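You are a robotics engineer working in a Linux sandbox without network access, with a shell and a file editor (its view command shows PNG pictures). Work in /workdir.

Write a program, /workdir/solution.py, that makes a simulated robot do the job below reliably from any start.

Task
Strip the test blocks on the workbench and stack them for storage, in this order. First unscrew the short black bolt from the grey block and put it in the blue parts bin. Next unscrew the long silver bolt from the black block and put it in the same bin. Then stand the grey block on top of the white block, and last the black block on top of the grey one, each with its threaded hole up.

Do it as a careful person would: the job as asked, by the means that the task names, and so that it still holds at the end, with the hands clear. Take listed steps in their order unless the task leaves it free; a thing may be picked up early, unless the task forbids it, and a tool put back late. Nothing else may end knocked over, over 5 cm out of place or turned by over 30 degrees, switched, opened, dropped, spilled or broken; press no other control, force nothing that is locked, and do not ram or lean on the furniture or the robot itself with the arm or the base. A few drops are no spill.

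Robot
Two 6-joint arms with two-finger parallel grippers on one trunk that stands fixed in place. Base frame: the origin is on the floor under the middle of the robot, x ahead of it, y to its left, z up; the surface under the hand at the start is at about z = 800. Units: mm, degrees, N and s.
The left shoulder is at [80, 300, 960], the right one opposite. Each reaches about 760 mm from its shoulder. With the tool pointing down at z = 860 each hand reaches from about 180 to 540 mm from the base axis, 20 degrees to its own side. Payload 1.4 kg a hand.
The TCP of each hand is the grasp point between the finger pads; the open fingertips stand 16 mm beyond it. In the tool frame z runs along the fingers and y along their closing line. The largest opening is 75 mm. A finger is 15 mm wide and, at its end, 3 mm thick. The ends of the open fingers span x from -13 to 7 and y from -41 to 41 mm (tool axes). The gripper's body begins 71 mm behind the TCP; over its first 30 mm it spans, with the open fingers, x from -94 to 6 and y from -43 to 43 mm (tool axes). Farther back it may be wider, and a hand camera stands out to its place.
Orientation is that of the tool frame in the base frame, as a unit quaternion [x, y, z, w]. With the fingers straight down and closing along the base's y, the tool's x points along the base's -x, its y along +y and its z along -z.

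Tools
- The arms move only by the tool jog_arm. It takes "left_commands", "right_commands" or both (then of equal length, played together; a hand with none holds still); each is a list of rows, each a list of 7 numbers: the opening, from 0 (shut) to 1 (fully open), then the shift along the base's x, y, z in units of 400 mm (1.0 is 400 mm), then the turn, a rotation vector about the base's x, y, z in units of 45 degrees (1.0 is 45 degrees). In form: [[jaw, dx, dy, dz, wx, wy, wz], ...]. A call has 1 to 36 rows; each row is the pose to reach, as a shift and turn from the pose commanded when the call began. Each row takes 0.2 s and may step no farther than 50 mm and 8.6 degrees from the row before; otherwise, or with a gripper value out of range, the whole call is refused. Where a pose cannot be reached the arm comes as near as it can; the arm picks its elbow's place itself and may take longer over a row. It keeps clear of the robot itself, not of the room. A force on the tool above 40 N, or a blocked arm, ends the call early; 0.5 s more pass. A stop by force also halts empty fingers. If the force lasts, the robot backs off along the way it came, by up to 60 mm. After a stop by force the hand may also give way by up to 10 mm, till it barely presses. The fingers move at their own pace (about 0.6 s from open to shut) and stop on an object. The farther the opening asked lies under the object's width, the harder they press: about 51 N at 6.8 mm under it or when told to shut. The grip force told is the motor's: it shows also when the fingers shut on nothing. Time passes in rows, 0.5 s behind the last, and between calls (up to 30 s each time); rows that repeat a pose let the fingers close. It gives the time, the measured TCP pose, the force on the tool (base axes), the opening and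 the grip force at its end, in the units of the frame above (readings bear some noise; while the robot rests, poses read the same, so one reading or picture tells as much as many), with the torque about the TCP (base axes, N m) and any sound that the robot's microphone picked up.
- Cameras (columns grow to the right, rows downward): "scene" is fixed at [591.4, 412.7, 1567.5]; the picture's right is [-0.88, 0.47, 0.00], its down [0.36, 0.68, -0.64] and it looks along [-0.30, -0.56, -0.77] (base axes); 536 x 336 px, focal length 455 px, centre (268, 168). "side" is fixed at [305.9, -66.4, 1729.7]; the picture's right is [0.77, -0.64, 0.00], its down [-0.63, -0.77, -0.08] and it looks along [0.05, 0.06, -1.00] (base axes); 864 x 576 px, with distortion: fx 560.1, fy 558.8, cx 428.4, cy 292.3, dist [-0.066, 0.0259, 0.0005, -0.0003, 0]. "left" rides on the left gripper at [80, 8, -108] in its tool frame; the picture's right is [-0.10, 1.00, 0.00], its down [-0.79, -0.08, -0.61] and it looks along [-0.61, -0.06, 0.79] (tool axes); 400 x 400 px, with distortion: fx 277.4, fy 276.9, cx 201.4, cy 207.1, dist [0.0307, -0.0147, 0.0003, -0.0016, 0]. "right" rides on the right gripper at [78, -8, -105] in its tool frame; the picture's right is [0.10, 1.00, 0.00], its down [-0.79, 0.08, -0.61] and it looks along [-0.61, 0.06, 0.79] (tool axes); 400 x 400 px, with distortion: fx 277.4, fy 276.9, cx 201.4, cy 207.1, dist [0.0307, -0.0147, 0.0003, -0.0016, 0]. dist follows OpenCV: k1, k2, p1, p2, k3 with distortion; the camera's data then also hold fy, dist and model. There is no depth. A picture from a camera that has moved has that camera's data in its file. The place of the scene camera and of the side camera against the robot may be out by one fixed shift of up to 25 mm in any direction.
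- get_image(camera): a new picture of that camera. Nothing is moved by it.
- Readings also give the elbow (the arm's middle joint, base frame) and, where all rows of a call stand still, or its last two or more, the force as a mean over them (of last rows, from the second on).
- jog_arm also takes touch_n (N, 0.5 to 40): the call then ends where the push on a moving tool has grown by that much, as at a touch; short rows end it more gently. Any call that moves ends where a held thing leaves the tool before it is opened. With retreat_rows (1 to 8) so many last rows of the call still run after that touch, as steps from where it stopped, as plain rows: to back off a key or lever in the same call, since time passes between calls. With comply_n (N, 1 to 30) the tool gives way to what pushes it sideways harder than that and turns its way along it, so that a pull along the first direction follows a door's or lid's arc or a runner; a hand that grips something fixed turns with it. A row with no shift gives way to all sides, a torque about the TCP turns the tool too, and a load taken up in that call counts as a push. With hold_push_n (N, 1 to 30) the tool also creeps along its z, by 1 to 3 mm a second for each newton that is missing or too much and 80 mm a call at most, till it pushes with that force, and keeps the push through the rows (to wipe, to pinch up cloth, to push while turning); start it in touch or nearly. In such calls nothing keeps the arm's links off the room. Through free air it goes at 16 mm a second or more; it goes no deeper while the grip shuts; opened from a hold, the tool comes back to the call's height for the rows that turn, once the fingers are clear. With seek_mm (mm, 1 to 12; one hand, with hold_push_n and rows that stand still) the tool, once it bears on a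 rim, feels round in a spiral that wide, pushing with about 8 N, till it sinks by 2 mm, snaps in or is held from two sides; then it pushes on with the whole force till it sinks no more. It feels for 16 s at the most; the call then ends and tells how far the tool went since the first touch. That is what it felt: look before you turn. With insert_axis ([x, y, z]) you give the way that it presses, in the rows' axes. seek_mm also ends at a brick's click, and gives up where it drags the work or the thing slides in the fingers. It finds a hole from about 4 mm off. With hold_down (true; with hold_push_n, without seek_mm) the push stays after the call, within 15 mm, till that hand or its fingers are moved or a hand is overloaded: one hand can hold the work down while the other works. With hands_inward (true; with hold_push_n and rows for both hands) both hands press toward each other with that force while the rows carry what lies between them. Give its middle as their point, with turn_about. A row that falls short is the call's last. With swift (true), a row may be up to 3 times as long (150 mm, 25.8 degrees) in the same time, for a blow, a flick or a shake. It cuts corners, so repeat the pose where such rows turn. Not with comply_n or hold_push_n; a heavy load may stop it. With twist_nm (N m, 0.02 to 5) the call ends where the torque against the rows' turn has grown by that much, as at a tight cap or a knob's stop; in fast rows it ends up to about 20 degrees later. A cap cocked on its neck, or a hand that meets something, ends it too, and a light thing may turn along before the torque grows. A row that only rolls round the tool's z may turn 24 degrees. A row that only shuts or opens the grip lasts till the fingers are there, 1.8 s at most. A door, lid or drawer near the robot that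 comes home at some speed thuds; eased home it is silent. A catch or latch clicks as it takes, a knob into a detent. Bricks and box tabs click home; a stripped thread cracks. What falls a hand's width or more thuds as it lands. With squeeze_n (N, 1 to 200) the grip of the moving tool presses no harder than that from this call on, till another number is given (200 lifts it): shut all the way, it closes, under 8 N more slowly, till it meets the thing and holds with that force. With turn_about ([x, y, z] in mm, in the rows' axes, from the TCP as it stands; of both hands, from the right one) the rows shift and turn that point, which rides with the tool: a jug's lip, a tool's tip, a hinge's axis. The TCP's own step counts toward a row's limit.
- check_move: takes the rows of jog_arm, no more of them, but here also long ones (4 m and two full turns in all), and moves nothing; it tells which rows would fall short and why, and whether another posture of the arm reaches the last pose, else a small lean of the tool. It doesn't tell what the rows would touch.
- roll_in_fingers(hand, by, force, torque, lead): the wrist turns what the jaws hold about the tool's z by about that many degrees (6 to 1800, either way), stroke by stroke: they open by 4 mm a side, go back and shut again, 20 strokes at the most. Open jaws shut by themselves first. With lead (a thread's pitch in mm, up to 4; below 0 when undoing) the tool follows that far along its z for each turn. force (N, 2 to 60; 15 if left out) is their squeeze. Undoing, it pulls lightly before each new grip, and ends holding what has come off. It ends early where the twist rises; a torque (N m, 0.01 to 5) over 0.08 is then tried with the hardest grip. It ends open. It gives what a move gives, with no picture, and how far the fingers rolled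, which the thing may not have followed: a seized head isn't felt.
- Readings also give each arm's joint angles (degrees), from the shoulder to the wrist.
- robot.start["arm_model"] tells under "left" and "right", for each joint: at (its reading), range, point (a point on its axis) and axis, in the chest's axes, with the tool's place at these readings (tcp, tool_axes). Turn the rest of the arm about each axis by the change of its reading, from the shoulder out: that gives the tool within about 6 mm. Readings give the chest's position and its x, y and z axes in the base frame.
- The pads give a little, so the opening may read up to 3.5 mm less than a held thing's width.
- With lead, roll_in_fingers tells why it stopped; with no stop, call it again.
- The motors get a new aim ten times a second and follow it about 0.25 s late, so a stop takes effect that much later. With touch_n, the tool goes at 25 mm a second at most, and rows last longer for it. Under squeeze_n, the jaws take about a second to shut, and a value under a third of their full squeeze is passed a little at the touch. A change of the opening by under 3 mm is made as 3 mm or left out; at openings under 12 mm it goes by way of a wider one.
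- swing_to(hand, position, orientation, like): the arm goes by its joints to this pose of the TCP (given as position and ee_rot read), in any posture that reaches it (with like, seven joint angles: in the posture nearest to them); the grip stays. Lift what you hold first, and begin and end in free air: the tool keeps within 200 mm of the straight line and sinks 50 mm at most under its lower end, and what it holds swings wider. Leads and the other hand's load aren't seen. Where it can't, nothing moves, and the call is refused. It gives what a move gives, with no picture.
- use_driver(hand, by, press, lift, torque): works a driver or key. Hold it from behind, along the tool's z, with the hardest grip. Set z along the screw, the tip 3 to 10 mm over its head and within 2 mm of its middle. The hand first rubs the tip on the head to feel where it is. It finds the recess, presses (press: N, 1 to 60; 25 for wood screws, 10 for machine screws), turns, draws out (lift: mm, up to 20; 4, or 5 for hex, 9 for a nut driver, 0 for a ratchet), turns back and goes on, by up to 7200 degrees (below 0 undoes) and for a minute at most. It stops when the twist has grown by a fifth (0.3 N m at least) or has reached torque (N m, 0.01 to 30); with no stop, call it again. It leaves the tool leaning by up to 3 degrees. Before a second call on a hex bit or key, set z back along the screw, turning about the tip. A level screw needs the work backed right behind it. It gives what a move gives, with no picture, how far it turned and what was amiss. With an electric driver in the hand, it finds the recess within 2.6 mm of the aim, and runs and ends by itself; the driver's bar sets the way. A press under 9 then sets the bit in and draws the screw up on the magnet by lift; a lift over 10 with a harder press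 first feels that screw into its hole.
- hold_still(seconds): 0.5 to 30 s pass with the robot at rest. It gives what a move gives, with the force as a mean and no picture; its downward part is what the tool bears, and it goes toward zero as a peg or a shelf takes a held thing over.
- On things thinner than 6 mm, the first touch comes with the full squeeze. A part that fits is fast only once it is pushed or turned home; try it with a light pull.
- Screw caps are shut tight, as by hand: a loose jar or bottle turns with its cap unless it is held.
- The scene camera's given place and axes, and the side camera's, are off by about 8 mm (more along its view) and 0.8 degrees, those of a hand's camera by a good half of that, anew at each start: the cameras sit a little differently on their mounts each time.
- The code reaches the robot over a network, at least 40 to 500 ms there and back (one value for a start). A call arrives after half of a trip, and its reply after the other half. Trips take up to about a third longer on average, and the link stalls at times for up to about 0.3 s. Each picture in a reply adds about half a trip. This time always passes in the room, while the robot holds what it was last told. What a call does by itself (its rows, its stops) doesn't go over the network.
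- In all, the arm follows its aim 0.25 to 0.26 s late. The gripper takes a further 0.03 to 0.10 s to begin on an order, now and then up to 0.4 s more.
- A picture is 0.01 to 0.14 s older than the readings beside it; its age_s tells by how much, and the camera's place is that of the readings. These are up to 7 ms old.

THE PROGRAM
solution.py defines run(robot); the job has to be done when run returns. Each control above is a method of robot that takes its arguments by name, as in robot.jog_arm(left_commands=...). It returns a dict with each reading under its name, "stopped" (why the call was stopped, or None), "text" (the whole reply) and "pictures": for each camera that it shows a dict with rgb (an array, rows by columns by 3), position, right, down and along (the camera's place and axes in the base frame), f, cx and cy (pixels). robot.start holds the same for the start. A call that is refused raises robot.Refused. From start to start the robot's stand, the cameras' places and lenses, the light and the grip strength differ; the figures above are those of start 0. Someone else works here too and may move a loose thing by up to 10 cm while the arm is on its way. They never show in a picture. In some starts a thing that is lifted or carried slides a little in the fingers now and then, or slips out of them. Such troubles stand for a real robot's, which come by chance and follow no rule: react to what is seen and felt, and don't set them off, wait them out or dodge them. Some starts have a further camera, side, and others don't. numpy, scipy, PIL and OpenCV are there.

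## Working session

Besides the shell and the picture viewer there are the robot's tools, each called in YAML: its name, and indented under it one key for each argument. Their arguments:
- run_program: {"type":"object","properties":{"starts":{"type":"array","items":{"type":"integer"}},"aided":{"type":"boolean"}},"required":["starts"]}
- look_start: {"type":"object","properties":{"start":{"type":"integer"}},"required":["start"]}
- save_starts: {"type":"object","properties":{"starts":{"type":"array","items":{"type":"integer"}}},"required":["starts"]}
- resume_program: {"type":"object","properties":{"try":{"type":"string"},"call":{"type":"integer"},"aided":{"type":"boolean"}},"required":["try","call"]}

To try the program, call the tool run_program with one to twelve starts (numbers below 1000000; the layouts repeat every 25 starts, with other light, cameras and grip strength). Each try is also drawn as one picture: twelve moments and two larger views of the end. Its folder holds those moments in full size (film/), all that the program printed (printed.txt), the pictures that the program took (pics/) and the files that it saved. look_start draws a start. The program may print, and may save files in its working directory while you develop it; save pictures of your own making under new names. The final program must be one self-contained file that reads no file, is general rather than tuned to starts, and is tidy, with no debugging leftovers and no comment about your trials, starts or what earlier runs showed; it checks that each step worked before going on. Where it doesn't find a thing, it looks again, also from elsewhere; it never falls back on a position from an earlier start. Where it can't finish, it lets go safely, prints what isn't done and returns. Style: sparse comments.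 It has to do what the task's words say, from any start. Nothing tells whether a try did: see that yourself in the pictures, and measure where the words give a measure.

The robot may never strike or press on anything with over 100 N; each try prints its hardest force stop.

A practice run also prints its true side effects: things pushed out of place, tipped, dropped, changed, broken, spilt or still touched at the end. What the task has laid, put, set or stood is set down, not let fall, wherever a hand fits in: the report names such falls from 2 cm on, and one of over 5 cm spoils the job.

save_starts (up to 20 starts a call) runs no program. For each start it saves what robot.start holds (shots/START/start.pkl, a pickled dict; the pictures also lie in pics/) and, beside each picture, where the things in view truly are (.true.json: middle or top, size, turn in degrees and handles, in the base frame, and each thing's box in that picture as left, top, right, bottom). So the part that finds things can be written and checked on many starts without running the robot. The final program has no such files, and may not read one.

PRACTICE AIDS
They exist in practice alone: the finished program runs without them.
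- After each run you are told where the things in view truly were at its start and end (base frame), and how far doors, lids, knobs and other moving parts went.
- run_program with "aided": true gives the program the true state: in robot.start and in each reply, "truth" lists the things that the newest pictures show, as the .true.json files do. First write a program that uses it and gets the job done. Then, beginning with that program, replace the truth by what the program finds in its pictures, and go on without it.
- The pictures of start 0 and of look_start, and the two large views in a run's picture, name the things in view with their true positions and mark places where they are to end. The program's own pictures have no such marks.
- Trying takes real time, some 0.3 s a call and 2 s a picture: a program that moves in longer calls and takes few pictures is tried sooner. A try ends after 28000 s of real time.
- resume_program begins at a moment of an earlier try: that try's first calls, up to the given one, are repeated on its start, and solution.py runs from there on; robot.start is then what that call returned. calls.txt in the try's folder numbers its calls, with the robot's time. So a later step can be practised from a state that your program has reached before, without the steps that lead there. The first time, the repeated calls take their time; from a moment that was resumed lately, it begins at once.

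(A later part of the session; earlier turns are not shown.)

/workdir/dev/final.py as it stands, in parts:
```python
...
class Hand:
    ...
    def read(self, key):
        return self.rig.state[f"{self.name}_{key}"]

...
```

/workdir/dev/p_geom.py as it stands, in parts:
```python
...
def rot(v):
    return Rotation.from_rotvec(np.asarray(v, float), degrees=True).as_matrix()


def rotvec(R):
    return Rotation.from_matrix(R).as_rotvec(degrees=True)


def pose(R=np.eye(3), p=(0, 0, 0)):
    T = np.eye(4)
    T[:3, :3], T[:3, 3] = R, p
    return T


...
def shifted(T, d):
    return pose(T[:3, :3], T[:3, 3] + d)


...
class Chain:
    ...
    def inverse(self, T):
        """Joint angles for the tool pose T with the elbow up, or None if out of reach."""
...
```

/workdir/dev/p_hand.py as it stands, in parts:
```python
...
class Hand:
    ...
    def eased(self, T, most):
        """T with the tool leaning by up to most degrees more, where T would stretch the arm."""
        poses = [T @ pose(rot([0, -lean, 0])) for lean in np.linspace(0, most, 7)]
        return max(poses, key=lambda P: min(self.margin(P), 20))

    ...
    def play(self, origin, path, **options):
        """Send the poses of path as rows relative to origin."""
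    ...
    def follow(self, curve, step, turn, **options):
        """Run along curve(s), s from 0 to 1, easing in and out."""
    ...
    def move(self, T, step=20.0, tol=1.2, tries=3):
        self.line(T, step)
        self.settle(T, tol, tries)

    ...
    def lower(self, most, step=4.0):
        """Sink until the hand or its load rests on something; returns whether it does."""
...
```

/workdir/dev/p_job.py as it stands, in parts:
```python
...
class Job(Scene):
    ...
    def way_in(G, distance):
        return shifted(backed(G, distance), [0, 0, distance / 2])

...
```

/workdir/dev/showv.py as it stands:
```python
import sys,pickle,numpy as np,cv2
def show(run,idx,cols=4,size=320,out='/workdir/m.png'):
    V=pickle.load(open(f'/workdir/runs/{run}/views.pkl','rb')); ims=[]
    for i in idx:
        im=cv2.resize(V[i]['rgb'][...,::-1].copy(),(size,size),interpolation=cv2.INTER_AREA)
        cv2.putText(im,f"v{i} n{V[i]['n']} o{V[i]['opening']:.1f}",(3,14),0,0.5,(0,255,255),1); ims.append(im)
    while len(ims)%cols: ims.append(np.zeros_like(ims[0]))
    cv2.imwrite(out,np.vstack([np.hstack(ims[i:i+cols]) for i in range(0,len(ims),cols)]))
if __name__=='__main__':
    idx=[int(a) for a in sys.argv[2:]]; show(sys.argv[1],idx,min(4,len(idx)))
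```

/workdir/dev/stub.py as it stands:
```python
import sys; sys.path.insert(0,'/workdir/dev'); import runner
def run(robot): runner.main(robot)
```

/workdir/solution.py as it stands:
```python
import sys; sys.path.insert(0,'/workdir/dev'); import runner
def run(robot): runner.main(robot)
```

```bash
cd /workdir/dev && grep -n "def margin" -A8 p_geom.py; grep -n "def follow" -A62 p_hand.py; grep -n "def plan_drop" -A20 p_job.py; grep -n "def see_bin" -A42 p_job.py; cat inject.py
```

```text
149:    def margin(self, q):
150-        """Degrees to the nearest joint limit; the stretched elbow counts as one."""
151-        if q is None:
152-            return -90.0
153-        bend = np.degrees(np.arctan2(*self.links[1]) - np.arctan2(*self.links[0])) + q[2] - self.at[2]
154-        return float(min((q - self.limits[:, 0]).min(), (self.limits[:, 1] - q).min(), bend - 10))
155-
156-
157-class View:
61:    def follow(self, curve, step, turn, **options):
62-        """Run along curve(s), s from 0 to 1, easing in and out."""
63-        origin = curve(0.0)
64-        for n in range(1, 400):
65-            s = np.arange(1, n + 1) / n
66-            path = [curve(t) for t in 0.5 * s + 0.25 * (1 - np.cos(np.pi * s))]
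67-            worst = max(max(norm(b[:3, 3] - a[:3, 3]) / step, norm(rotvec(b[:3, :3] @ a[:3, :3].T)) / turn)
68-                        for a, b in zip([origin] + path, path))
69-            if worst <= 1:
70-                return self.play(origin, path, **options)
71-
72-    def line(self, T, step=25.0, turn=7.0, **options):
73-        A = self.pose
74-        d, w = T[:3, 3] - A[:3, 3], rotvec(T[:3, :3] @ A[:3, :3].T)
75-        return self.follow(lambda s: pose(rot(w * s) @ A[:3, :3], A[:3, 3] + d * s), step, turn, **options)
76-
77-    def sweep(self, route, step=40.0, turn=8.0):
78-        """Go through the joint angles in route."""
79-        route = np.array([self.joints, *route])
80-        way = np.r_[0, np.cumsum(np.linalg.norm(np.diff(route, axis=0) * [1, 1, 1, 0.6, 0.6, 0.5], axis=1) + 1e-3)]
81-        return self.follow(lambda s: self.chain.forward([np.interp(s * way[-1], way, q) for q in route.T]), step, turn)
82-
83-    def settle(self, T, tol=1.2, tries=3):
84-        """Work off what the soft joints leave undone."""
85-        unanswered = np.zeros(3)
86-        for _ in range(tries):
87-            A = self.pose
88-            if norm(T[:3, 3] - A[:3, 3]) < tol and norm(rotvec(T[:3, :3] @ A[:3, :3].T)) < 1.0:
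89-                break
90-            self.line(T)
91-            unanswered += T[:3, 3] - self.pose[:3, 3]
92-            if norm(unanswered[:2]) > 26 or not -24 < unanswered[2] < 70:
93-                raise Trouble(f"the {self.name} hand is held up")
94-
95-    def move(self, T, step=20.0, tol=1.2, tries=3):
96-        self.line(T, step)
97-        self.settle(T, tol, tries)
98-
99-    def lift(self, height):
100-        """Raise a load, under which the soft joints give way at first."""
101-        goal = shifted(self.pose, height * UP)
102-        for _ in range(5):
103-            self.line(goal, 12)
104-            if goal[2, 3] - self.pose[2, 3] < 6:
105-                return
106-        raise Trouble(f"the {self.name} hand cannot lift its load")
107-
108-    def lower(self, most, step=4.0):
109-        """Sink until the hand or its load rests on something; returns whether it does."""
110-        top, lags = self.pose[:3, 3], [0.0, 0.0]
111-        while top[2] - self.pose[2, 3] < most:
112-            aside = limited(0.7 * (top - self.pose[:3, 3])[:2], 3.0)
113-            self.line(shifted(self.pose, [*aside, -step]), step / 2)
114-            lags.append(step * (len(lags) - 1) - (top[2] - self.pose[2, 3]))
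115-            if lags[-1] > 13 and lags[-1] - lags[-3] > 1.3 * step:
116-                return True
117-        return False
118-
119-    def grip(self, width, **options):
120-        self.jaw = width
121-        self.play(np.eye(4), [np.eye(4)] * 2, **options)
122-
123-    def take(self, points):
502:    def plan_drop(self, hand, reach):
503-        """The best (score, tool pose in the bin's frame) to lay down a bolt that sticks out by reach."""
504-        B, boxes, cloud, best = self.where["bin"], self.boxes(), gripper_cloud(25), None
505-        options = itertools.product((20, 0, -20), range(-60, 61, 15), range(10, 61, 10), (0, 12, 24))
506-        for x, heading, tilt, lift in options:
507-            local = backed(tool_at([x, 0, BIN_FLOOR + 2 + lift], heading, tilt), reach)
508-            liking = -0.6 * lift + 0.1 * min(tilt, 40) - 0.05 * abs(x - 10)
509-            if best and liking + 26 < best[0]:
510-                continue
511-            way = [self.way_in(B @ local, d) for d in (0, 20, 40, 70)]
512-            margin = min(hand.margin(way[0]) - 7, hand.margin(way[-1]) - 2)
513-            if margin >= 0:
514-                room = min(clearance(apply(T, cloud), boxes) for T in way) - 4
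515-                score = liking + min(margin, 10) + 2 * min(room, 8)
516-                if room >= 0 and (best is None or score > best[0]):
517-                    best = score, local, lift
518-        return best
519-
520-    @staticmethod
521-    def way_in(G, distance):
522-        return shifted(backed(G, distance), [0, 0, distance / 2])
649:    def see_bin(self, view):
650-        seen = sight_bin(view, self.where["bin"])
651-        note("bin", seen.T[:3, 3], yaw_of(seen.T), np.degrees(seen.T[:2, 2]), seen.score, seen.shown) if seen else 0
652-        return seen.T if seen and seen.score > 0.5 and seen.shown > 0.55 else None
653-
654-    def find_bin(self, hand, least_tilt=15):
655-        """Look at the bin; returns the bolts that show in it."""
656-        for distance in (170, 230, 290):
657-            view = self.look_at(hand, apply(self.where["bin"], [-10, 0, 30]), distance, least_tilt)
658-            B = self.see_bin(view)
659-            if B is not None:
660-                self.update("bin", B)
661-                return bolts_in_bin(view, B)
662-        raise Trouble("cannot find the bin")
663-
664-    def put_in_bin(self, hand, name):
665-        drop = self.plan_drop(hand, hand.load[:, 2].max())
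666-        if drop is None:
667-            raise Trouble("the bin is out of reach")
668-        _, local, lift = drop
669-        note("drop", local[:3, 3], angle(local[:3, 2], -UP), lift)
670-        B = self.where["bin"]
671-        self.go(hand, hand.eased(self.way_in(B @ local, 75), 12))
672-        for distance, most in ((40, 40), (12, 15)):
673-            seen = self.see_bin(hand.look())
674-            if seen is None or gap(seen, B) > most or abs(wrap(yaw_of(seen) - yaw_of(B))) > 12:
675-                raise Trouble("the bin is not where it was")
676-            B = seen
677-            self.update("bin", B)
678-            hand.move(hand.eased(self.way_in(B @ local, distance), distance / 4), 15, 2.0, 2)
679-        hand.move(shifted(B @ local, [0, 0, 6]), 10, 2.0, 2)
680-        hand.lower(25 + lift)
681-        note("release", "TRUE")
682-        hand.release(22.0)
683-        hand.line(hand.eased(self.way_in(B @ local, 75), 18), 15)
684-        view = hand.look()
685-        B = self.see_bin(view)
686-        if B is not None and name in bolts_in_bin(view, B):
687-            self.binned.append(name)
688-
689-    def fetch_bolt(self, name):
690-        """Find a bolt that is neither in its block nor in a hand, and pick it up unless it lies in the bin."""
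691-        bin_at, block_at = self.where["bin"][:3, 3], self.where[name][:3, 3]
import sys; sys.path.insert(0,'/workdir/dev'); import runner
import p_job
from p_job import *
def test(robot,job):
    job=Job(robot); rng=np.random.default_rng(int(robot.start['pictures']['left']['rgb'].sum())); look=Hand.look; n=[0,0]
    def mylook(self):
        v=look(self); late=len(job.binned)==2
        if job.where and not job.upset and n[late]<(4 if late else 2) and rng.random()<(0.16 if late else 0.04):
            n[late]+=1; raise Trouble('X')
        return v
    Hand.look=mylook
    p_job.print=lambda s: None if s.endswith(': X') else print(s)
    p_job.run(robot,job); print(n)
def run(robot): runner.main(robot,test)
```

```bash
cd /workdir && python dev/showv.py 033_start400 103 104 105 106 107 108; python - <<'E'
import glob,re
n=0
for f in sorted(glob.glob('/workdir/runs/0[123]*/notes.txt')):
    L=open(f).read().split('\n')
    for i,l in enumerate(L):
        if 'TRUTH' in l and i>6:
            prev=' '.join(x.split('] ',1)[-1].split(' ')[0] for x in L[max(0,i-3):i])
            ts=re.findall(r'(\w+)\[(\d+),(-?\d+),(\d+)\]y(-?\d+)t(\d+)',l)
            if len(ts)==1 and ts[0][0] in('test','parts') and ts[0][3] in('834','838') and ts[0][5]=='0' and not re.search('held|pick|stroke|follow|TROUBLE|STOP|elect',prev): print(f[14:-10],prev,'|',l[:80]); n+=1
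print(n)
E
```

```text
022_start16 stack go track | [345 767s v72] TRUTH test[419,41,834]y-24t0
022_start16 go track TRUTH | [346 768s v72] TRUTH test[382,71,834]y-24t0
023_start22 stack go track | [389 773s v18] TRUTH test[350,85,834]y1t0
023_start22 go track TRUTH | [390 774s v18] TRUTH test[326,109,834]y1t0
031_start107012 play play play | [436 925s v3] TRUTH test[457,-216,834]y-148t0
033_start400 stack go track | [479 990s v104] TRUTH test[426,141,834]y-91t0
033_start407 stack go track | [504 1127s v106] TRUTH test[322,-49,834]y19t0
7
```

View /workdir/m.png

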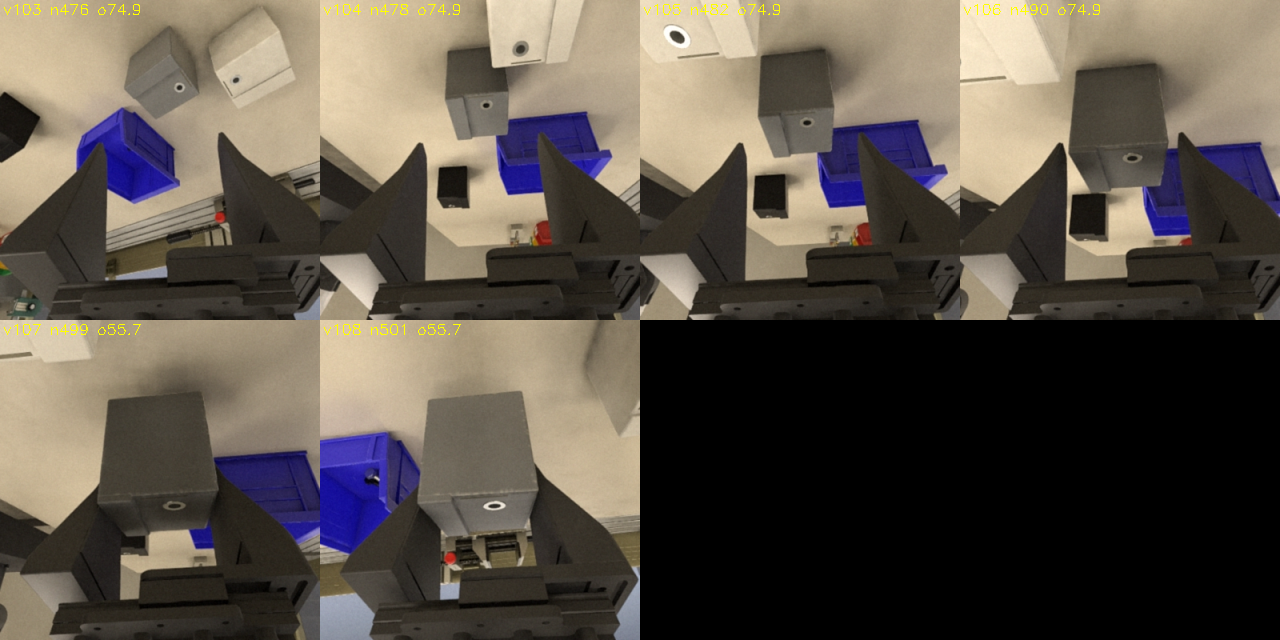

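```bash
cd /workdir/dev && python - <<'E'
def sub(f,a,b):
    s=open(f).read(); assert s.count(a)==1,(f,a,s.count(a)); open(f,'w').write(s.replace(a,b))
sub('p_geom.py','''    def margin(self, q):
        """Degrees to the nearest joint limit; the stretched elbow counts as one."""
        if q is None:
            return -90.0
        bend = np.degrees(np.arctan2(*self.links[1]) - np.arctan2(*self.links[0])) + q[2] - self.at[2]
        return float(min((q - self.limits[:, 0]).min(), (self.limits[:, 1] - q).min(), bend - 10))
''','''    def bend(self, q):
        if q is None:
            return 0.0
        return np.degrees(np.arctan2(*self.links[1]) - np.arctan2(*self.links[0])) + q[2] - self.at[2]

    def margin(self, q):
        """Degrees to the nearest joint limit; the stretched elbow counts as one."""
        if q is None:
            return -90.0
        return float(min((q - self.limits[:, 0]).min(), (self.limits[:, 1] - q).min(), self.bend(q) - 10))
''')
sub('p_hand.py','''    def follow(self, curve, step, turn, **options):
        """Run along curve(s), s from 0 to 1, easing in and out."""
        origin = curve(0.0)
        for n in range(1, 400):''','''    def follow(self, curve, step, turn, rows=1):
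        """Run along curve(s), s from 0 to 1, easing in and out."""
        origin = curve(0.0)
        for n in range(rows, 400):''')
sub('p_hand.py','''                return self.play(origin, path, **options)

    def line(self, T, step=25.0, turn=7.0, **options):
        A = self.pose
        d, w = T[:3, 3] - A[:3, 3], rotvec(T[:3, :3] @ A[:3, :3].T)
        return self.follow(lambda s: pose(rot(w * s) @ A[:3, :3], A[:3, 3] + d * s), step, turn, **options)
''','''                return self.play(origin, path)

    def line(self, T, step=25.0, turn=7.0):
        A = self.pose
        d, w = T[:3, 3] - A[:3, 3], rotvec(T[:3, :3] @ A[:3, :3].T)
        bends = [self.chain.bend(self.chain.inverse(P)) for P in (A, T)]
        rows = 1 + int(np.ptp(bends) / 2.5) if min(bends) < 30 else 1  # a nearly stretched arm swings if hurried
        return self.follow(lambda s: pose(rot(w * s) @ A[:3, :3], A[:3, 3] + d * s), step, turn, rows)
''')
sub('p_hand.py','''            if lags[-1] > 13 and lags[-1] - lags[-3] > 1.3 * step:
                return True''','''            lost = np.diff(lags[-4:])
            if lags[-1] > 13 and lost[-2:].sum() > 1.3 * step and -step < lost.min() <= lost.max() < 1.7 * step:
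                return True''')
sub('p_job.py','''            if best and liking + 26 < best[0]:''','''            if best and liking + 31 < best[0]:''')
sub('p_job.py','''score = liking + min(margin, 10) + 2 * min(room, 8)''','''score = liking + 0.6 * min(margin, 25) + 2 * min(room, 8)''')
sub('p_job.py','''        return seen.T if seen and seen.score > 0.5 and seen.shown > 0.55 else None''','''        return seen.T if seen and seen.score > 0.5 and seen.shown > (0.4 if seen.score > 0.8 else 0.55) else None''')
sub('p_job.py','''            hand.move(hand.eased(self.way_in(B @ local, distance), distance / 4), 15, 2.0, 2)
        hand.move(shifted(B @ local, [0, 0, 6]), 10, 2.0, 2)''','''            hand.move(hand.eased(self.way_in(B @ local, distance), 4 + distance / 6), 15, 2.0, 2)
        hand.move(shifted(hand.eased(B @ local, 5), [0, 0, 6]), 10, 2.0, 2)''')
E
grep -n "\.line(.*=\|\.follow(" p_*.py; python - <<'E'
import re,glob,numpy as np
# steps of lower() in the last trace
for l in open('/workdir/runs/037_start720021/trace.txt'):
    m=re.match(r'(\d+) \S+ (\w+) (\d+) \[(.*?)\] -> \[(.*?)\] (\[.*?\])',l)
    d=[float(x) for x in m[4].split()]
    if d[2]==-4.0: print(m[1],m[3],d,m[5],m[6])
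E
```

```text
p_hand.py:77:        return self.follow(lambda s: pose(rot(w * s) @ A[:3, :3], A[:3, 3] + d * s), step, turn, rows)
p_hand.py:83:        return self.follow(lambda s: self.chain.forward([np.interp(s * way[-1], way, q) for q in route.T]), step, turn)
41 2 [0.0, 0.0, -4.0] 364.7, -22.8, 859.1 [0.2, -0.5, -2.2]
42 3 [-0.6, 0.5, -4.0] 364.0, -22.3, 855.8 [-1.4, 1.7, -1.2]
43 3 [-0.1, 0.1, -4.0] 364.0, -22.0, 853.1 [0.6, -0.3, -1.7]
44 3 [-0.1, -0.1, -4.0] 364.0, -22.5, 849.0 [-0.6, -0.2, -0.7]
45 3 [-0.1, 0.3, -4.0] 363.9, -21.7, 847.2 [-0.9, 0.1, 0.5]
46 3 [-0.1, -0.3, -4.0] 363.5, -22.5, 846.9 [2.5, -0.7, 2.3]
47 3 [0.2, 0.3, -4.0] 365.4, -25.0, 846.7 [1.1, 0.0, 3.8]
162 2 [0.0, 0.0, -4.0] 569.3, -60.5, 828.8 [3.2, 2.6, 0.1]
163 3 [0.4, 0.3, -4.0] 570.3, -59.6, 827.7 [1.3, 0.7, 1.6]
164 3 [-0.3, -0.4, -4.0] 570.4, -59.8, 825.2 [1.7, 1.0, 2.0]
165 3 [-0.4, -0.2, -4.0] 570.3, -59.8, 824.9 [7.9, 4.6, 4.6]
166 3 [-0.3, -0.2, -4.0] 570.9, -59.9, 824.7 [7.0, 5.3, 4.6]
310 2 [0.0, 0.0, -4.0] 577.9, -61.2, 852.8 [3.1, 2.1, -0.1]
311 4 [-2.8, -1.2, -4.0] 580.3, -59.5, 856.5 [-9.8, -5.0, -1.4]
352 2 [0.0, 0.0, -4.0] 550.2, 169.7, 916.9 [0.2, -0.8, -1.1]
353 3 [-0.3, 0.0, -4.0] 549.6, 169.7, 912.2 [0.2, 0.1, -0.9]
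354 3 [0.1, 0.0, -4.0] 550.5, 169.8, 909.6 [4.0, -1.9, 2.6]
355 3 [-0.5, -0.1, -4.0] 551.5, 169.7, 909.4 [7.1, -2.1, 3.9]
356 3 [-1.2, 0.0, -4.0] 552.6, 169.5, 909.1 [5.3, -1.0, 3.8]
357 3 [-2.0, 0.1, -4.0] 552.4, 169.3, 908.7 [3.3, -1.1, 4.3]
401 2 [0.0, 0.0, -4.0] 540.3, 170.4, 987.9 [1.2, 0.7, -0.4]
402 3 [1.0, -0.3, -4.0] 541.2, 169.9, 986.3 [0.2, -0.3, -1.0]
403 3 [0.4, 0.1, -4.0] 542.3, 169.7, 983.2 [2.1, -0.8, 0.5]
404 3 [-0.4, 0.2, -4.0] 545.4, 169.5, 983.9 [1.9, -0.8, 1.7]
405 3 [-2.6, 0.3, -4.0] 546.2, 168.7, 983.9 [4.6, -1.6, 2.8]
406 4 [-2.9, 0.8, -4.0] 545.4, 169.1, 984.4 [5.3, -2.4, 3.6]
```

```bash
cd /workdir/dev && python - <<'E'
s=open('p_hand.py').read()
a='''            lost = np.diff(lags[-4:])
            if lags[-1] > 13 and lost[-2:].sum() > 1.3 * step and -step < lost.min() <= lost.max() < 1.7 * step:
'''
b='''            steady = all(-step < lost < 1.7 * step for lost in np.diff(lags[-4:]))
            if steady and lags[-1] > 13 and lags[-1] - lags[-3] > 1.3 * step:
'''
assert a in s; open('p_hand.py','w').write(s.replace(a,b))
E
python t_el.py | grep -v "^   " ; cp stub.py ../solution.py
```

```text
[[-148.  173.]
 [ -88.  118.]
 [   2.  175.]
 [ -88.   88.]
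 [   2.  178.]
 [-118.  118.]] [-0.3 26.8 93.2 60.6 90.4 -0.3]
bend offset -13.746678727677548 [263.9932098787693, 252.28285434860345, 73.99049557075166]
[582.5 -60.  800. ] -2.232869129091081
30 left 2.6658544687753523
30 right 19.700000000000003
49 left 9.564421641024147
49 right 26.3
```

run_program:
  starts: [720021,20,23,29,35,36,37,12,16,21,13,22]
  aided: true

```text
start 720021: the program ran to its end; ended at 741 s after 395 calls; force stops 0; side effects: none; picture: runs/038_start720021/film.png
truly, at the start (base frame, mm): test block middle [430.0, 50.0, 834.0], turned -90.0 degrees; short bolt middle [422.0, 32.0, 870.0], turned -90.0 degrees; parts bin middle [589.0, -50.0, 838.0], turned -90.0 degrees; test block middle [430.0, -150.0, 834.0], turned -90.0 degrees; long bolt middle [422.0, -168.0, 880.0], turned -90.0 degrees; test block middle [550.0, 170.0, 834.0], turned -90.0 degrees
truly, at the end (base frame, mm): test block middle [549.0, 170.0, 900.0], turned 0.0 degrees; short bolt middle [567.0, -45.0, 808.0], turned 175.0 degrees; parts bin middle [590.0, -50.0, 838.0], turned -90.0 degrees; test block middle [548.0, 166.0, 967.0], turned -93.0 degrees; long bolt middle [571.0, -53.0, 807.0], turned -179.0 degrees; test block middle [550.0, 170.0, 834.0], turned -90.0 degrees; dowel pin middle [572.0, -629.0, 831.0], turned -90.0 degrees; dowel pin middle [572.0, -657.0, 831.0], turned -90.0 degrees
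truly, parts that move: vise release button slides from 0 (shut) to 6 (open) mm: -0 at the start, -0 to -0 on the way, -0 at the end; vise handle turns from 0 (shut) to 360 (open) degrees: 0 at the start, 0 to 0 on the way, 0 at the end; vise jaw slides from 0 (shut) to 97 (open) mm: 61.6 at the start, 61.6 to 61.6 on the way, 61.6 at the end
Done.

start 20: the program ran to its end; ended at 727 s after 387 calls; force stops 0; side effects: none; picture: runs/038_start20/film.png
truly, at the start (base frame, mm): test block middle [430.0, 50.0, 834.0], turned -90.0 degrees; short bolt middle [422.0, 32.0, 870.0], turned -90.0 degrees; parts bin middle [589.0, -50.0, 838.0], turned -90.0 degrees; test block middle [430.0, -150.0, 834.0], turned -90.0 degrees; long bolt middle [422.0, -168.0, 880.0], turned -90.0 degrees; test block middle [550.0, 170.0, 834.0], turned -90.0 degrees; dowel pin middle [572.0, -629.0, 831.0], turned -90.0 degrees; pin rack middle [572.0, -685.0, 811.0], turned -90.0 degrees
truly, at the end (base frame, mm): test block middle [553.0, 170.0, 901.0], turned 0.0 degrees; short bolt middle [605.0, -51.0, 808.0], turned 96.0 degrees; parts bin middle [589.0, -50.0, 838.0], turned -90.0 degrees; test block middle [551.0, 171.0, 967.0], turned -86.0 degrees; long bolt middle [568.0, -68.0, 807.0], turned -55.0 degrees; test block middle [550.0, 170.0, 834.0], turned -90.0 degrees; dowel pin middle [572.0, -629.0, 831.0], turned -90.0 degrees
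truly, parts that move: vise release button slides from 0 (shut) to 6 (open) mm: -0 at the start, -0 to -0 on the way, -0 at the end; vise handle turns from 0 (shut) to 360 (open) degrees: 0 at the start, 0 to 0 on the way, 0 at the end; vise jaw slides from 0 (shut) to 97 (open) mm: 61.6 at the start, 61.6 to 61.6 on the way, 61.6 at the end
Done.

start 23: the program ran to its end; ended at 775 s after 391 calls; force stops 0; side effects: none; picture: runs/038_start23/film.png
truly, at the start (base frame, mm): test block middle [430.0, 50.0, 834.0], turned -90.0 degrees; short bolt middle [422.0, 32.0, 870.0], turned -90.0 degrees; parts bin middle [589.0, -50.0, 838.0], turned -90.0 degrees; test block middle [430.0, -150.0, 834.0], turned -90.0 degrees; long bolt middle [422.0, -168.0, 880.0], turned -90.0 degrees; test block middle [550.0, 170.0, 834.0], turned -90.0 degrees; dowel pin middle [572.0, -629.0, 831.0], turned -90.0 degrees; dowel pin middle [572.0, -657.0, 831.0], turned -90.0 degrees; dowel pin middle [572.0, -685.0, 831.0], turned -90.0 degrees; pin rack middle [572.0, -685.0, 811.0], turned -90.0 degrees
truly, at the end (base frame, mm): test block middle [553.0, 171.0, 901.0], turned 0.0 degrees; short bolt middle [579.0, -50.0, 808.0], turned 101.0 degrees; parts bin middle [590.0, -50.0, 838.0], turned -90.0 degrees; test block middle [557.0, 168.0, 968.0], turned -1.0 degrees; long bolt middle [575.0, -85.0, 807.0], turned -174.0 degrees; test block middle [550.0, 170.0, 834.0], turned -90.0 degrees; dowel pin middle [572.0, -629.0, 831.0], turned -90.0 degrees; dowel pin middle [572.0, -657.0, 831.0], turned -90.0 degrees
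truly, parts that move: vise release button slides from 0 (shut) to 6 (open) mm: -0 at the start, -0 to -0 on the way, -0 at the end; vise handle turns from 0 (shut) to 360 (open) degrees: 0 at the start, 0 to 0 on the way, 0 at the end; vise jaw slides from 0 (shut) to 97 (open) mm: 61.6 at the start, 61.6 to 61.6 on the way, 61.6 at the end
Done.

start 29: the program ran to its end; ended at 815 s after 411 calls; force stops 0; side effects: none; picture: runs/038_start29/film.png
truly, at the start (base frame, mm): test block middle [430.0, 0.0, 834.0], turned -90.0 degrees; short bolt middle [422.0, -18.0, 870.0], turned -90.0 degrees; parts bin middle [589.0, -100.0, 838.0], turned -90.0 degrees; test block middle [430.0, -200.0, 834.0], turned -90.0 degrees; long bolt middle [422.0, -218.0, 880.0], turned -90.0 degrees; test block middle [550.0, 120.0, 834.0], turned -90.0 degrees; dowel pin middle [572.0, -679.0, 831.0], turned -90.0 degrees
truly, at the end (base frame, mm): test block middle [552.0, 120.0, 901.0], turned 0.0 degrees; short bolt middle [576.0, -99.0, 808.0], turned -172.0 degrees; parts bin middle [593.0, -99.0, 838.0], turned -90.0 degrees; test block middle [549.0, 114.0, 967.0], turned -1.0 degrees; long bolt middle [594.0, -84.0, 807.0], turned 172.0 degrees; test block middle [550.0, 120.0, 834.0], turned -90.0 degrees
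truly, parts that move: vise release button slides from 0 (shut) to 6 (open) mm: -0 at the start, -0 to -0 on the way, -0 at the end; vise handle turns from 0 (shut) to 360 (open) degrees: 0 at the start, 0 to 0 on the way, 0 at the end; vise jaw slides from 0 (shut) to 97 (open) mm: 61.6 at the start, 61.6 to 61.6 on the way, 61.6 at the end
Done.

start 35: the program ran to its end; ended at 782 s after 413 calls; force stops 0; side effects: none; picture: runs/038_start35/film.png
truly, at the start (base frame, mm): test block middle [430.0, 0.0, 834.0], turned -90.0 degrees; short bolt middle [422.0, -18.0, 870.0], turned -90.0 degrees; parts bin middle [589.0, -100.0, 838.0], turned -90.0 degrees; test block middle [430.0, -200.0, 834.0], turned -90.0 degrees; long bolt middle [422.0, -218.0, 880.0], turned -90.0 degrees; test block middle [550.0, 120.0, 834.0], turned -90.0 degrees; dowel pin middle [572.0, -679.0, 831.0], turned -90.0 degrees; dowel pin middle [572.0, -707.0, 831.0], turned -90.0 degrees
truly, at the end (base frame, mm): test block middle [550.0, 123.0, 900.0], turned 0.0 degrees; short bolt middle [574.0, -100.0, 808.0], turned 100.0 degrees; parts bin middle [592.0, -99.0, 838.0], turned -90.0 degrees; test block middle [551.0, 121.0, 967.0], turned 0.0 degrees; long bolt middle [603.0, -74.0, 807.0], turned 142.0 degrees; test block middle [550.0, 120.0, 834.0], turned -90.0 degrees
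truly, parts that move: vise release button slides from 0 (shut) to 6 (open) mm: -0 at the start, -0 to -0 on the way, -0 at the end; vise jaw slides from 0 (shut) to 97 (open) mm: 61.6 at the start, 61.6 to 61.6 on the way, 61.6 at the end; vise handle turns from 0 (shut) to 360 (open) degrees: 0 at the start, 0 to 0 on the way, 0 at the end
Done.

start 36: the program ran to its end; ended at 804 s after 418 calls; force stops 0; side effects: none; picture: runs/038_start36/film.png
truly, at the start (base frame, mm): test block middle [430.0, 50.0, 834.0], turned -90.0 degrees; short bolt middle [422.0, 32.0, 870.0], turned -90.0 degrees; parts bin middle [589.0, -50.0, 838.0], turned -90.0 degrees; test block middle [430.0, -150.0, 834.0], turned -90.0 degrees; long bolt middle [422.0, -168.0, 880.0], turned -90.0 degrees; test block middle [550.0, 170.0, 834.0], turned -90.0 degrees; dowel pin middle [572.0, -629.0, 831.0], turned -90.0 degrees; pin rack middle [572.0, -685.0, 811.0], turned -90.0 degrees
truly, at the end (base frame, mm): test block middle [549.0, 172.0, 900.0], turned 0.0 degrees; short bolt middle [570.0, -52.0, 808.0], turned 123.0 degrees; parts bin middle [593.0, -48.0, 838.0], turned -90.0 degrees; test block middle [551.0, 169.0, 967.0], turned 1.0 degrees; long bolt middle [576.0, -39.0, 807.0], turned 10.0 degrees; test block middle [550.0, 170.0, 834.0], turned -90.0 degrees; dowel pin middle [572.0, -629.0, 831.0], turned -90.0 degrees; dowel pin middle [572.0, -657.0, 831.0], turned -90.0 degrees
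truly, parts that move: vise release button slides from 0 (shut) to 6 (open) mm: -0 at the start, -0 to -0 on the way, -0 at the end; vise jaw slides from 0 (shut) to 97 (open) mm: 61.6 at the start, 61.6 to 61.6 on the way, 61.6 at the end; vise handle turns from 0 (shut) to 360 (open) degrees: 0 at the start, 0 to 0 on the way, 0 at the end
Done.

start 37: the program ran to its end; ended at 855 s after 423 calls; force stops 0; side effects: none; picture: runs/038_start37/film.png
truly, at the start (base frame, mm): test block middle [430.0, 0.0, 834.0], turned -90.0 degrees; short bolt middle [422.0, -18.0, 870.0], turned -90.0 degrees; parts bin middle [589.0, -100.0, 838.0], turned -90.0 degrees; test block middle [430.0, -200.0, 834.0], turned -90.0 degrees; long bolt middle [422.0, -218.0, 880.0], turned -90.0 degrees; test block middle [550.0, 120.0, 834.0], turned -90.0 degrees
truly, at the end (base frame, mm): test block middle [552.0, 119.0, 901.0], turned -1.0 degrees; short bolt middle [597.0, -104.0, 808.0], turned 167.0 degrees; parts bin middle [590.0, -100.0, 838.0], turned -90.0 degrees; test block middle [556.0, 116.0, 968.0], turned -2.0 degrees; long bolt middle [603.0, -115.0, 807.0], turned 93.0 degrees; test block middle [550.0, 120.0, 834.0], turned -90.0 degrees
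truly, parts that move: vise release button slides from 0 (shut) to 6 (open) mm: -0 at the start, -0 to -0 on the way, -0 at the end; vise handle turns from 0 (shut) to 360 (open) degrees: 0 at the start, 0 to 0 on the way, 0 at the end; vise jaw slides from 0 (shut) to 97 (open) mm: 61.6 at the start, 61.6 to 61.6 on the way, 61.6 at the end
Done.

start 12: the program ran to its end; ended at 894 s after 442 calls; force stops 0; side effects: none; picture: runs/038_start12/film.png
truly, at the start (base frame, mm): test block middle [430.0, 0.0, 834.0], turned -90.0 degrees; short bolt middle [422.0, -18.0, 870.0], turned -90.0 degrees; parts bin middle [589.0, -100.0, 838.0], turned -90.0 degrees; test block middle [430.0, -200.0, 834.0], turned -90.0 degrees; long bolt middle [422.0, -218.0, 880.0], turned -90.0 degrees; test block middle [550.0, 120.0, 834.0], turned -90.0 degrees; dowel pin middle [572.0, -679.0, 831.0], turned -90.0 degrees; dowel pin middle [572.0, -707.0, 831.0], turned -90.0 degrees
truly, at the end (base frame, mm): test block middle [554.0, 120.0, 901.0], turned 2.0 degrees; short bolt middle [594.0, -112.0, 808.0], turned 89.0 degrees; parts bin middle [593.0, -99.0, 838.0], turned -90.0 degrees; test block middle [552.0, 115.0, 967.0], turned -89.0 degrees; long bolt middle [594.0, -95.0, 807.0], turned -95.0 degrees; test block middle [550.0, 120.0, 834.0], turned -90.0 degrees
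truly, parts that move: vise release button slides from 0 (shut) to 6 (open) mm: -0 at the start, -0 to -0 on the way, -0 at the end; vise jaw slides from 0 (shut) to 97 (open) mm: 61.6 at the start, 61.6 to 61.6 on the way, 61.6 at the end; vise handle turns from 0 (shut) to 360 (open) degrees: 0 at the start, 0 to 0 on the way, 0 at the end
Done.

start 16: the program ran to its end; ended at 856 s after 396 calls; force stops 0; side effects: none; picture: runs/038_start16/film.png
truly, at the start (base frame, mm): test block middle [430.0, 0.0, 834.0], turned -90.0 degrees; short bolt middle [422.0, -18.0, 870.0], turned -90.0 degrees; parts bin middle [589.0, -100.0, 838.0], turned -90.0 degrees; test block middle [430.0, -200.0, 834.0], turned -90.0 degrees; long bolt middle [422.0, -218.0, 880.0], turned -90.0 degrees; test block middle [550.0, 120.0, 834.0], turned -90.0 degrees
truly, at the end (base frame, mm): test block middle [552.0, 121.0, 901.0], turned 0.0 degrees; short bolt middle [595.0, -114.0, 808.0], turned 102.0 degrees; parts bin middle [592.0, -99.0, 838.0], turned -90.0 degrees; test block middle [551.0, 118.0, 967.0], turned -92.0 degrees; long bolt middle [602.0, -70.0, 807.0], turned 162.0 degrees; test block middle [550.0, 120.0, 834.0], turned -90.0 degrees
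truly, parts that move: vise release button slides from 0 (shut) to 6 (open) mm: -0 at the start, -0 to -0 on the way, -0 at the end; vise handle turns from 0 (shut) to 360 (open) degrees: 0 at the start, 0 to 0 on the way, 0 at the end; vise jaw slides from 0 (shut) to 97 (open) mm: 61.6 at the start, 61.6 to 61.6 on the way, 61.6 at the end
Done.

start 21: the program ran to its end; ended at 852 s after 394 calls; force stops 0; side effects: none; picture: runs/038_start21/film.png
truly, at the start (base frame, mm): test block middle [430.0, 50.0, 834.0], turned -90.0 degrees; short bolt middle [422.0, 32.0, 870.0], turned -90.0 degrees; parts bin middle [589.0, -50.0, 838.0], turned -90.0 degrees; test block middle [430.0, -150.0, 834.0], turned -90.0 degrees; long bolt middle [422.0, -168.0, 880.0], turned -90.0 degrees; test block middle [550.0, 170.0, 834.0], turned -90.0 degrees; dowel pin middle [572.0, -629.0, 831.0], turned -90.0 degrees; pin rack middle [572.0, -685.0, 811.0], turned -90.0 degrees
truly, at the end (base frame, mm): test block middle [552.0, 170.0, 901.0], turned 0.0 degrees; short bolt middle [570.0, -48.0, 807.0], turned -161.0 degrees; parts bin middle [593.0, -49.0, 838.0], turned -90.0 degrees; test block middle [548.0, 167.0, 967.0], turned 0.0 degrees; long bolt middle [572.0, -51.0, 814.0], turned 157.0 degrees; test block middle [550.0, 170.0, 834.0], turned -90.0 degrees; dowel pin middle [572.0, -629.0, 831.0], turned -90.0 degrees
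truly, parts that move: vise release button slides from 0 (shut) to 6 (open) mm: -0 at the start, -0 to -0 on the way, -0 at the end; vise handle turns from 0 (shut) to 360 (open) degrees: 0 at the start, 0 to 0 on the way, 0 at the end; vise jaw slides from 0 (shut) to 97 (open) mm: 61.6 at the start, 61.6 to 61.6 on the way, 61.6 at the end
Done.

start 13: the program ran to its end; ended at 883 s after 401 calls; force stops 0; side effects: none; picture: runs/038_start13/film.png
truly, at the start (base frame, mm): test block middle [430.0, 50.0, 834.0], turned -90.0 degrees; short bolt middle [422.0, 32.0, 870.0], turned -90.0 degrees; parts bin middle [589.0, -50.0, 838.0], turned -90.0 degrees; test block middle [430.0, -150.0, 834.0], turned -90.0 degrees; long bolt middle [422.0, -168.0, 880.0], turned -90.0 degrees; test block middle [550.0, 170.0, 834.0], turned -90.0 degrees
truly, at the end (base frame, mm): test block middle [552.0, 170.0, 901.0], turned 0.0 degrees; short bolt middle [582.0, -61.0, 808.0], turned 102.0 degrees; parts bin middle [591.0, -49.0, 838.0], turned -90.0 degrees; test block middle [551.0, 168.0, 967.0], turned -1.0 degrees; long bolt middle [573.0, -53.0, 807.0], turned 97.0 degrees; test block middle [550.0, 170.0, 834.0], turned -90.0 degrees; dowel pin middle [572.0, -629.0, 831.0], turned -90.0 degrees; dowel pin middle [572.0, -657.0, 831.0], turned -90.0 degrees
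truly, parts that move: vise release button slides from 0 (shut) to 6 (open) mm: -0 at the start, -0 to -0 on the way, -0 at the end; vise handle turns from 0 (shut) to 360 (open) degrees: 0 at the start, 0 to 0 on the way, 0 at the end; vise jaw slides from 0 (shut) to 97 (open) mm: 61.6 at the start, 61.6 to 61.6 on the way, 61.6 at the end
Done.

start 22: the program ran to its end; ended at 811 s after 403 calls; force stops 0; side effects: none; picture: runs/038_start22/film.png
truly, at the start (base frame, mm): test block middle [430.0, 50.0, 834.0], turned -90.0 degrees; short bolt middle [422.0, 32.0, 870.0], turned -90.0 degrees; parts bin middle [589.0, -50.0, 838.0], turned -90.0 degrees; test block middle [430.0, -150.0, 834.0], turned -90.0 degrees; long bolt middle [422.0, -168.0, 880.0], turned -90.0 degrees; test block middle [550.0, 170.0, 834.0], turned -90.0 degrees; dowel pin middle [572.0, -629.0, 831.0], turned -90.0 degrees; dowel pin middle [572.0, -657.0, 831.0], turned -90.0 degrees; pin rack middle [572.0, -685.0, 811.0], turned -90.0 degrees
truly, at the end (base frame, mm): test block middle [553.0, 170.0, 901.0], turned 0.0 degrees; short bolt middle [557.0, -57.0, 808.0], turned 85.0 degrees; parts bin middle [587.0, -50.0, 838.0], turned -90.0 degrees; test block middle [552.0, 167.0, 967.0], turned -1.0 degrees; long bolt middle [563.0, -46.0, 807.0], turned -5.0 degrees; test block middle [550.0, 170.0, 834.0], turned -90.0 degrees; dowel pin middle [572.0, -629.0, 831.0], turned -90.0 degrees; dowel pin middle [572.0, -657.0, 831.0], turned -90.0 degrees
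truly, parts that move: vise release button slides from 0 (shut) to 6 (open) mm: -0 at the start, -0 to -0 on the way, -0 at the end; vise handle turns from 0 (shut) to 360 (open) degrees: 0 at the start, 0 to 0 on the way, 0 at the end; vise jaw slides from 0 (shut) to 97 (open) mm: 61.6 at the start, 61.6 to 61.6 on the way, 61.6 at the end
Done.
```

```bash
cd /workdir && python - <<'E'
import glob,re
for r in sorted(glob.glob('runs/038_*')):
    tr={}
    for l in open(r+'/trace.txt'):
        n=int(l.split()[0]); tr[n]=(eval(l[l.rindex('['):])[3], float(l.split('-> [')[1].split(']')[0].split(',')[2]))
    out=[]; k=0
    for l in open(r+'/notes.txt'):
        n=int(l[1:].split()[0]) if l.startswith('[') else 0
        if '] drop ' in l: out.append('|'+' '.join(l.split('] drop ')[1].split()[-2:]))
        if '] release' in l:
            m=re.search(('short','long')[k]+r'\[\d+,-?\d+,(\d+)\]y-?\d+t(\d+)',l); k+=1
            out.append(f"z{m[1]} t{m[2]} el{tr[n][0]:.0f}")
        if '] stacked' in l: out.append(f"| stack el{tr[n][0]:.0f}")
    print(r[9:].ljust(12),*out,'min elbow',min(v[0] for v in tr.values()))
E
```

```text
Traceback (most recent call last):
  File "<stdin>", line 13, in <module>
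KeyError: 389
```

```bash
cd /workdir && python - <<'E'
import glob,re
for r in sorted(glob.glob('runs/038_*')):
    tr={}
    for l in open(r+'/trace.txt'):
        n=int(l.split()[0]); tr[n]=(eval(l[l.rindex('['):])[3], float(l.split('-> [')[1].split(']')[0].split(',')[2]))
    out=[]; k=0
    for l in open(r+'/notes.txt'):
        n=int(l[1:].split()[0]) if l.startswith('[') else 0
        if '] drop ' in l: out.append('|'+' '.join(l.split('] drop ')[1].split()[-2:]))
        if '] release' in l:
            m=re.search(('short','long')[k]+r'\[\d+,-?\d+,(\d+)\]y-?\d+t(\d+)',l); k+=1
            out.append(f"z{m[1]} t{m[2]} el{tr[n][0]:.0f}")
    low=sorted((v[0],n) for n,v in tr.items())[:2]
    print(r[9:].ljust(12),*out,'min elbow',low)
E
```

```text
start12      |30.00 0 z817 t31 el47 |30.00 12 z825 t32 el54 min elbow [(34.3, 392), (42.7, 181)]
start13      |30.00 0 z817 t32 el54 |30.00 12 z825 t33 el66 min elbow [(35.2, 376), (35.8, 377)]
start16      |30.00 0 z817 t33 el52 |30.00 12 z825 t32 el57 min elbow [(19.8, 371), (24.5, 370)]
start20      |30.00 0 z817 t34 el50 |30.00 12 z835 t34 el63 min elbow [(44.1, 161), (44.2, 160)]
start21      |30.00 0 z817 t34 el49 |30.00 12 z825 t34 el50 min elbow [(43.3, 287), (43.4, 164)]
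start22      |30.00 0 z817 t31 el65 |40.00 12 z824 t38 el85 min elbow [(32.3, 378), (34.9, 377)]
start23      |30.00 0 z817 t31 el49 |30.00 12 z825 t33 el57 min elbow [(42.9, 155), (43.1, 157)]
start29      |30.00 0 z817 t31 el59 |30.00 12 z825 t31 el51 min elbow [(37.1, 364), (42.2, 300)]
start35      |30.00 0 z817 t33 el67 |30.00 12 z825 t32 el59 min elbow [(40.0, 365), (40.4, 361)]
start36      |30.00 0 z817 t31 el54 |30.00 12 z825 t33 el52 min elbow [(43.7, 307), (43.9, 315)]
start37      |30.00 0 z817 t33 el49 |30.00 12 z825 t32 el55 min elbow [(44.8, 176), (45.0, 175)]
start720021  |30.00 0 z817 t31 el49 |30.00 12 z825 t32 el51 min elbow [(42.9, 163), (44.0, 164)]
```

```bash
cd /workdir/runs/038_start16 && awk '$1>=360 && $1<=392' trace.txt | cut -c1-170; tail -22 notes.txt | cut -c1-170
```

```text
360 801.2 left 1 [ 5.   0.3 -0.9] -> [394.3, -179.4, 883.4] [-4.5, 7.2, -0.3] 74.8 [60.8, 54.2, 0.0, 53.4, 39.2, 118.3, 32.8]
361 802.2 left 1 [ 0.  -0.8 -2.5] -> [394.7, -180.3, 879.7] [-4.8, 7.3, -1.5] 74.8 [60.7, 54.9, 0.0, 52.9, 39.3, 118.0, 32.8]
362 803.9 left 4 [ 24.1  -7.1 -26.9] -> [418.0, -186.6, 853.0] [-7.3, 12.7, -0.8] 74.8 [58.9, 61.9, 0.0, 45.7, 38.9, 117.0, 31.0]
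363 804.9 left 1 [ 0.8 -0.8 -0.2] -> [419.0, -188.8, 854.1] [-0.1, 0.5, 1.4] 74.8 [58.9, 61.9, 0.0, 45.5, 38.4, 116.9, 30.8]
364 805.9 left 1 [-0.2  1.4 -1.3] -> [419.7, -188.4, 851.8] [2.3, -6.2, 0.6] 74.8 [58.9, 61.8, 0.0, 46.4, 37.5, 116.9, 30.8]
365 807.0 left 1 [-0.9  1.   1. ] -> [418.9, -186.8, 850.3] [-5.1, 8.3, -1.5] 74.8 [58.8, 61.9, 0.0, 46.3, 38.0, 116.9, 31.0]
367 809.4 left 5 [ 18.3  -7.8 -17.6] -> [437.8, -194.5, 836.1] [-7.0, 9.5, 0.0] 74.8 [57.5, 69.2, 0.0, 35.4, 40.8, 115.9, 30.2]
368 810.5 left 1 [-0.6 -0.1 -3.4] -> [437.5, -194.3, 832.1] [-7.7, 11.1, -0.3] 74.8 [57.5, 70.6, 0.0, 33.3, 42.2, 115.8, 30.2]
369 812.4 left 2 [0. 0. 0.] -> [437.0, -195.1, 832.3] [0.3, -0.4, 1.5] 61.7 [57.4, 70.4, 0.0, 33.7, 41.9, 115.4, 30.0]
370 814.1 left 4 [ 0.  0. 30.] -> [430.9, -186.7, 840.3] [0.2, -0.4, -2.1] 61.7 [57.4, 73.4, 0.0, 24.5, 51.6, 115.0, 30.0]
371 815.5 left 3 [ 6.1 -8.4 22. ] -> [434.2, -192.9, 851.9] [-3.9, 6.0, -1.9] 61.7 [57.4, 74.7, 0.0, 19.8, 53.1, 114.9, 30.1]
372 816.7 left 2 [ 2.8 -2.2 10.4] -> [436.8, -195.7, 860.2] [-3.8, 4.2, -3.9] 61.7 [57.4, 71.7, 0.0, 24.7, 49.4, 115.0, 30.0]
374 823.3 left 25 [ 53.6 234.   -2.9] -> [487.5, 36.2, 860.6] [6.2, -5.5, -3.8] 61.7 [37.8, 32.2, 0.0, 99.2, 9.9, 115.8, 27.5]
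376 826.1 left 7 [  3.4   2.1 125.6] -> [494.9, 36.3, 980.7] [0.9, -0.1, -5.1] 61.7 [37.8, 26.3, 0.0, 80.3, 34.0, 116.8, 25.9]
377 827.1 left 1 [-4.   2.   5.5] -> [492.3, 38.6, 985.7] [0.2, 0.8, -5.2] 61.7 [37.9, 25.8, 0.0, 79.8, 35.3, 117.4, 25.7]
379 829.7 left 5 [22.4 85.5 15.5] -> [512.7, 122.1, 1007.9] [8.2, -5.9, 1.1] 61.7 [26.8, 18.2, 0.0, 86.3, 32.4, 110.0, 16.8]
381 832.2 left 5 [ 36.1   4.2 -35.4] -> [542.7, 127.4, 976.0] [-9.8, 3.3, -4.9] 61.7 [24.2, 24.0, 0.0, 85.6, 26.5, 108.1, 15.0]
382 833.3 left 1 [ 6.1 -1.1 -3.5] -> [549.3, 126.1, 972.5] [-9.4, 4.3, -6.3] 61.7 [24.2, 25.4, 0.0, 84.6, 25.8, 108.2, 14.3]
384 835.2 left 1 [ 1.2 -0.7 -4.8] -> [554.0, 124.1, 973.5] [-4.6, 1.9, -4.2] 61.7 [24.0, 25.6, 0.0, 84.8, 24.1, 107.6, 14.2]
385 836.2 left 1 [-3.5  1.3 -5.8] -> [552.0, 125.5, 969.1] [1.9, -0.6, 0.8] 61.7 [23.9, 25.7, 0.0, 85.3, 24.2, 107.6, 14.0]
386 837.2 left 1 [-1.5 -0.1 -1.4] -> [550.1, 125.9, 966.7] [-1.1, 0.6, -2.7] 61.7 [24.0, 25.7, 0.0, 85.5, 24.5, 107.6, 14.1]
387 838.4 left 2 [ 0.  0. -4.] -> [549.1, 126.4, 963.5] [0.1, -0.7, -0.9] 61.7 [24.0, 25.7, 0.0, 86.1, 24.2, 107.6, 14.1]
388 839.9 left 3 [ 0.7 -0.3 -4. ] -> [549.8, 125.8, 961.2] [1.1, -0.8, 0.4] 61.7 [24.0, 25.9, 0.0, 86.5, 23.5, 107.6, 14.1]
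389 841.3 left 3 [ 0.2  0.1 -4. ] -> [552.2, 125.3, 961.6] [0.0, -0.4, 1.1] 61.7 [23.9, 25.9, 0.0, 86.8, 22.4, 107.6, 14.1]
390 842.7 left 3 [-1.5  0.4 -4. ] -> [555.3, 123.6, 962.4] [5.1, -2.9, 3.0] 61.7 [24.0, 25.7, 0.0, 87.7, 20.2, 107.7, 14.1]
391 844.3 left 4 [-2.7  1.2 -4. ] -> [555.2, 124.0, 962.4] [3.4, -1.7, 3.4] 61.7 [24.0, 25.1, 0.0, 89.0, 18.7, 107.8, 14.0]
392 846.6 left 2 [0. 0. 0.] -> [554.9, 123.6, 962.3] [0.4, -0.1, -0.1] 74.8 [24.1, 25.1, 0.0, 89.0, 18.8, 107.8, 14.0]
[355 796s v75] track black [ 4.  -0.6  2.7] 1.02 [ 2.  -2.7] s 0.97 1.00
[359 800s v76] track black [2.7 1.4 1.1] 0.30 [ 2.  -2.8] s 0.94 1.00
[366 807s v77] track black [-0.1 -1.9  0.6] -0.07 [ 2.6 -2.7] s 0.90 0.88
[369 812s v77] pick black 61.70 61.70 test[430,-202,834]y-108t0
[372 817s v77] TRUTH test[430,-202,860]y-108t0
[373 817s v78] held [-0.6 -0.6 -0.1] [ 0.2  0.6 -0.1] s 0.86 0.68 test[430,-202,860]y-108t0
[373 817s v78] go left [490.9  38.3 857.4] spare 2.59 3
[374 823s v78] TRUTH test[482,31,866]y-90t4
[375 823s v79] held [-0.  -0.1  0.6] [0.1 0.9 0. ] s 0.81 0.68 test[482,31,866]y-90t4
[376 826s v79] TRUTH test[490,30,985]y-90t5
[378 827s v80] held [ 0.1  0.1 -0. ] [-0.3  0.3 -0. ] s 0.83 0.68 test[488,33,991]y-90t5
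[379 830s v80] TRUTH test[508,116,1014]y-90t6
[380 830s v81] held [-0.1  0.1  0.1] [-0.1  0.2 -0.1] s 0.83 0.68 test[551,121,901]y0t4 test[508,116,1014]y-90t6 test[550,120,834]y-90t0
[380 830s v81] track grey [5.5 1.6 0.7] 0.20 [-1.2 -2.5] s 0.71 0.46
[381 832s v81] TRUTH test[538,122,983]y-90t6
[383 833s v82] held [-0.2  0.1  0. ] [-0.  -0.3 -0.3] s 0.74 0.68 test[551,121,901]y0t4 test[544,121,980]y-90t6 test[550,120,834]y-90t0
[383 833s v82] track grey [ 2.9 -2.1  1.4] -0.50 [-1.8 -1.9] s 0.66 0.36
[393 849s v82] go left [ 474.5  156.2 1102.4] spare 3.00 2
[395 851s v83] spot black 35 [549.5 127.5 921.6] -3.82 [-2.1 -4. ] s 0.79 1.00 0.21 0.82
[395 851s v83] stacked 
[395 851s v83] go left [ 305.  415. 1080.] spare 227.64 2
[396 855s v83] real time 622.67
```

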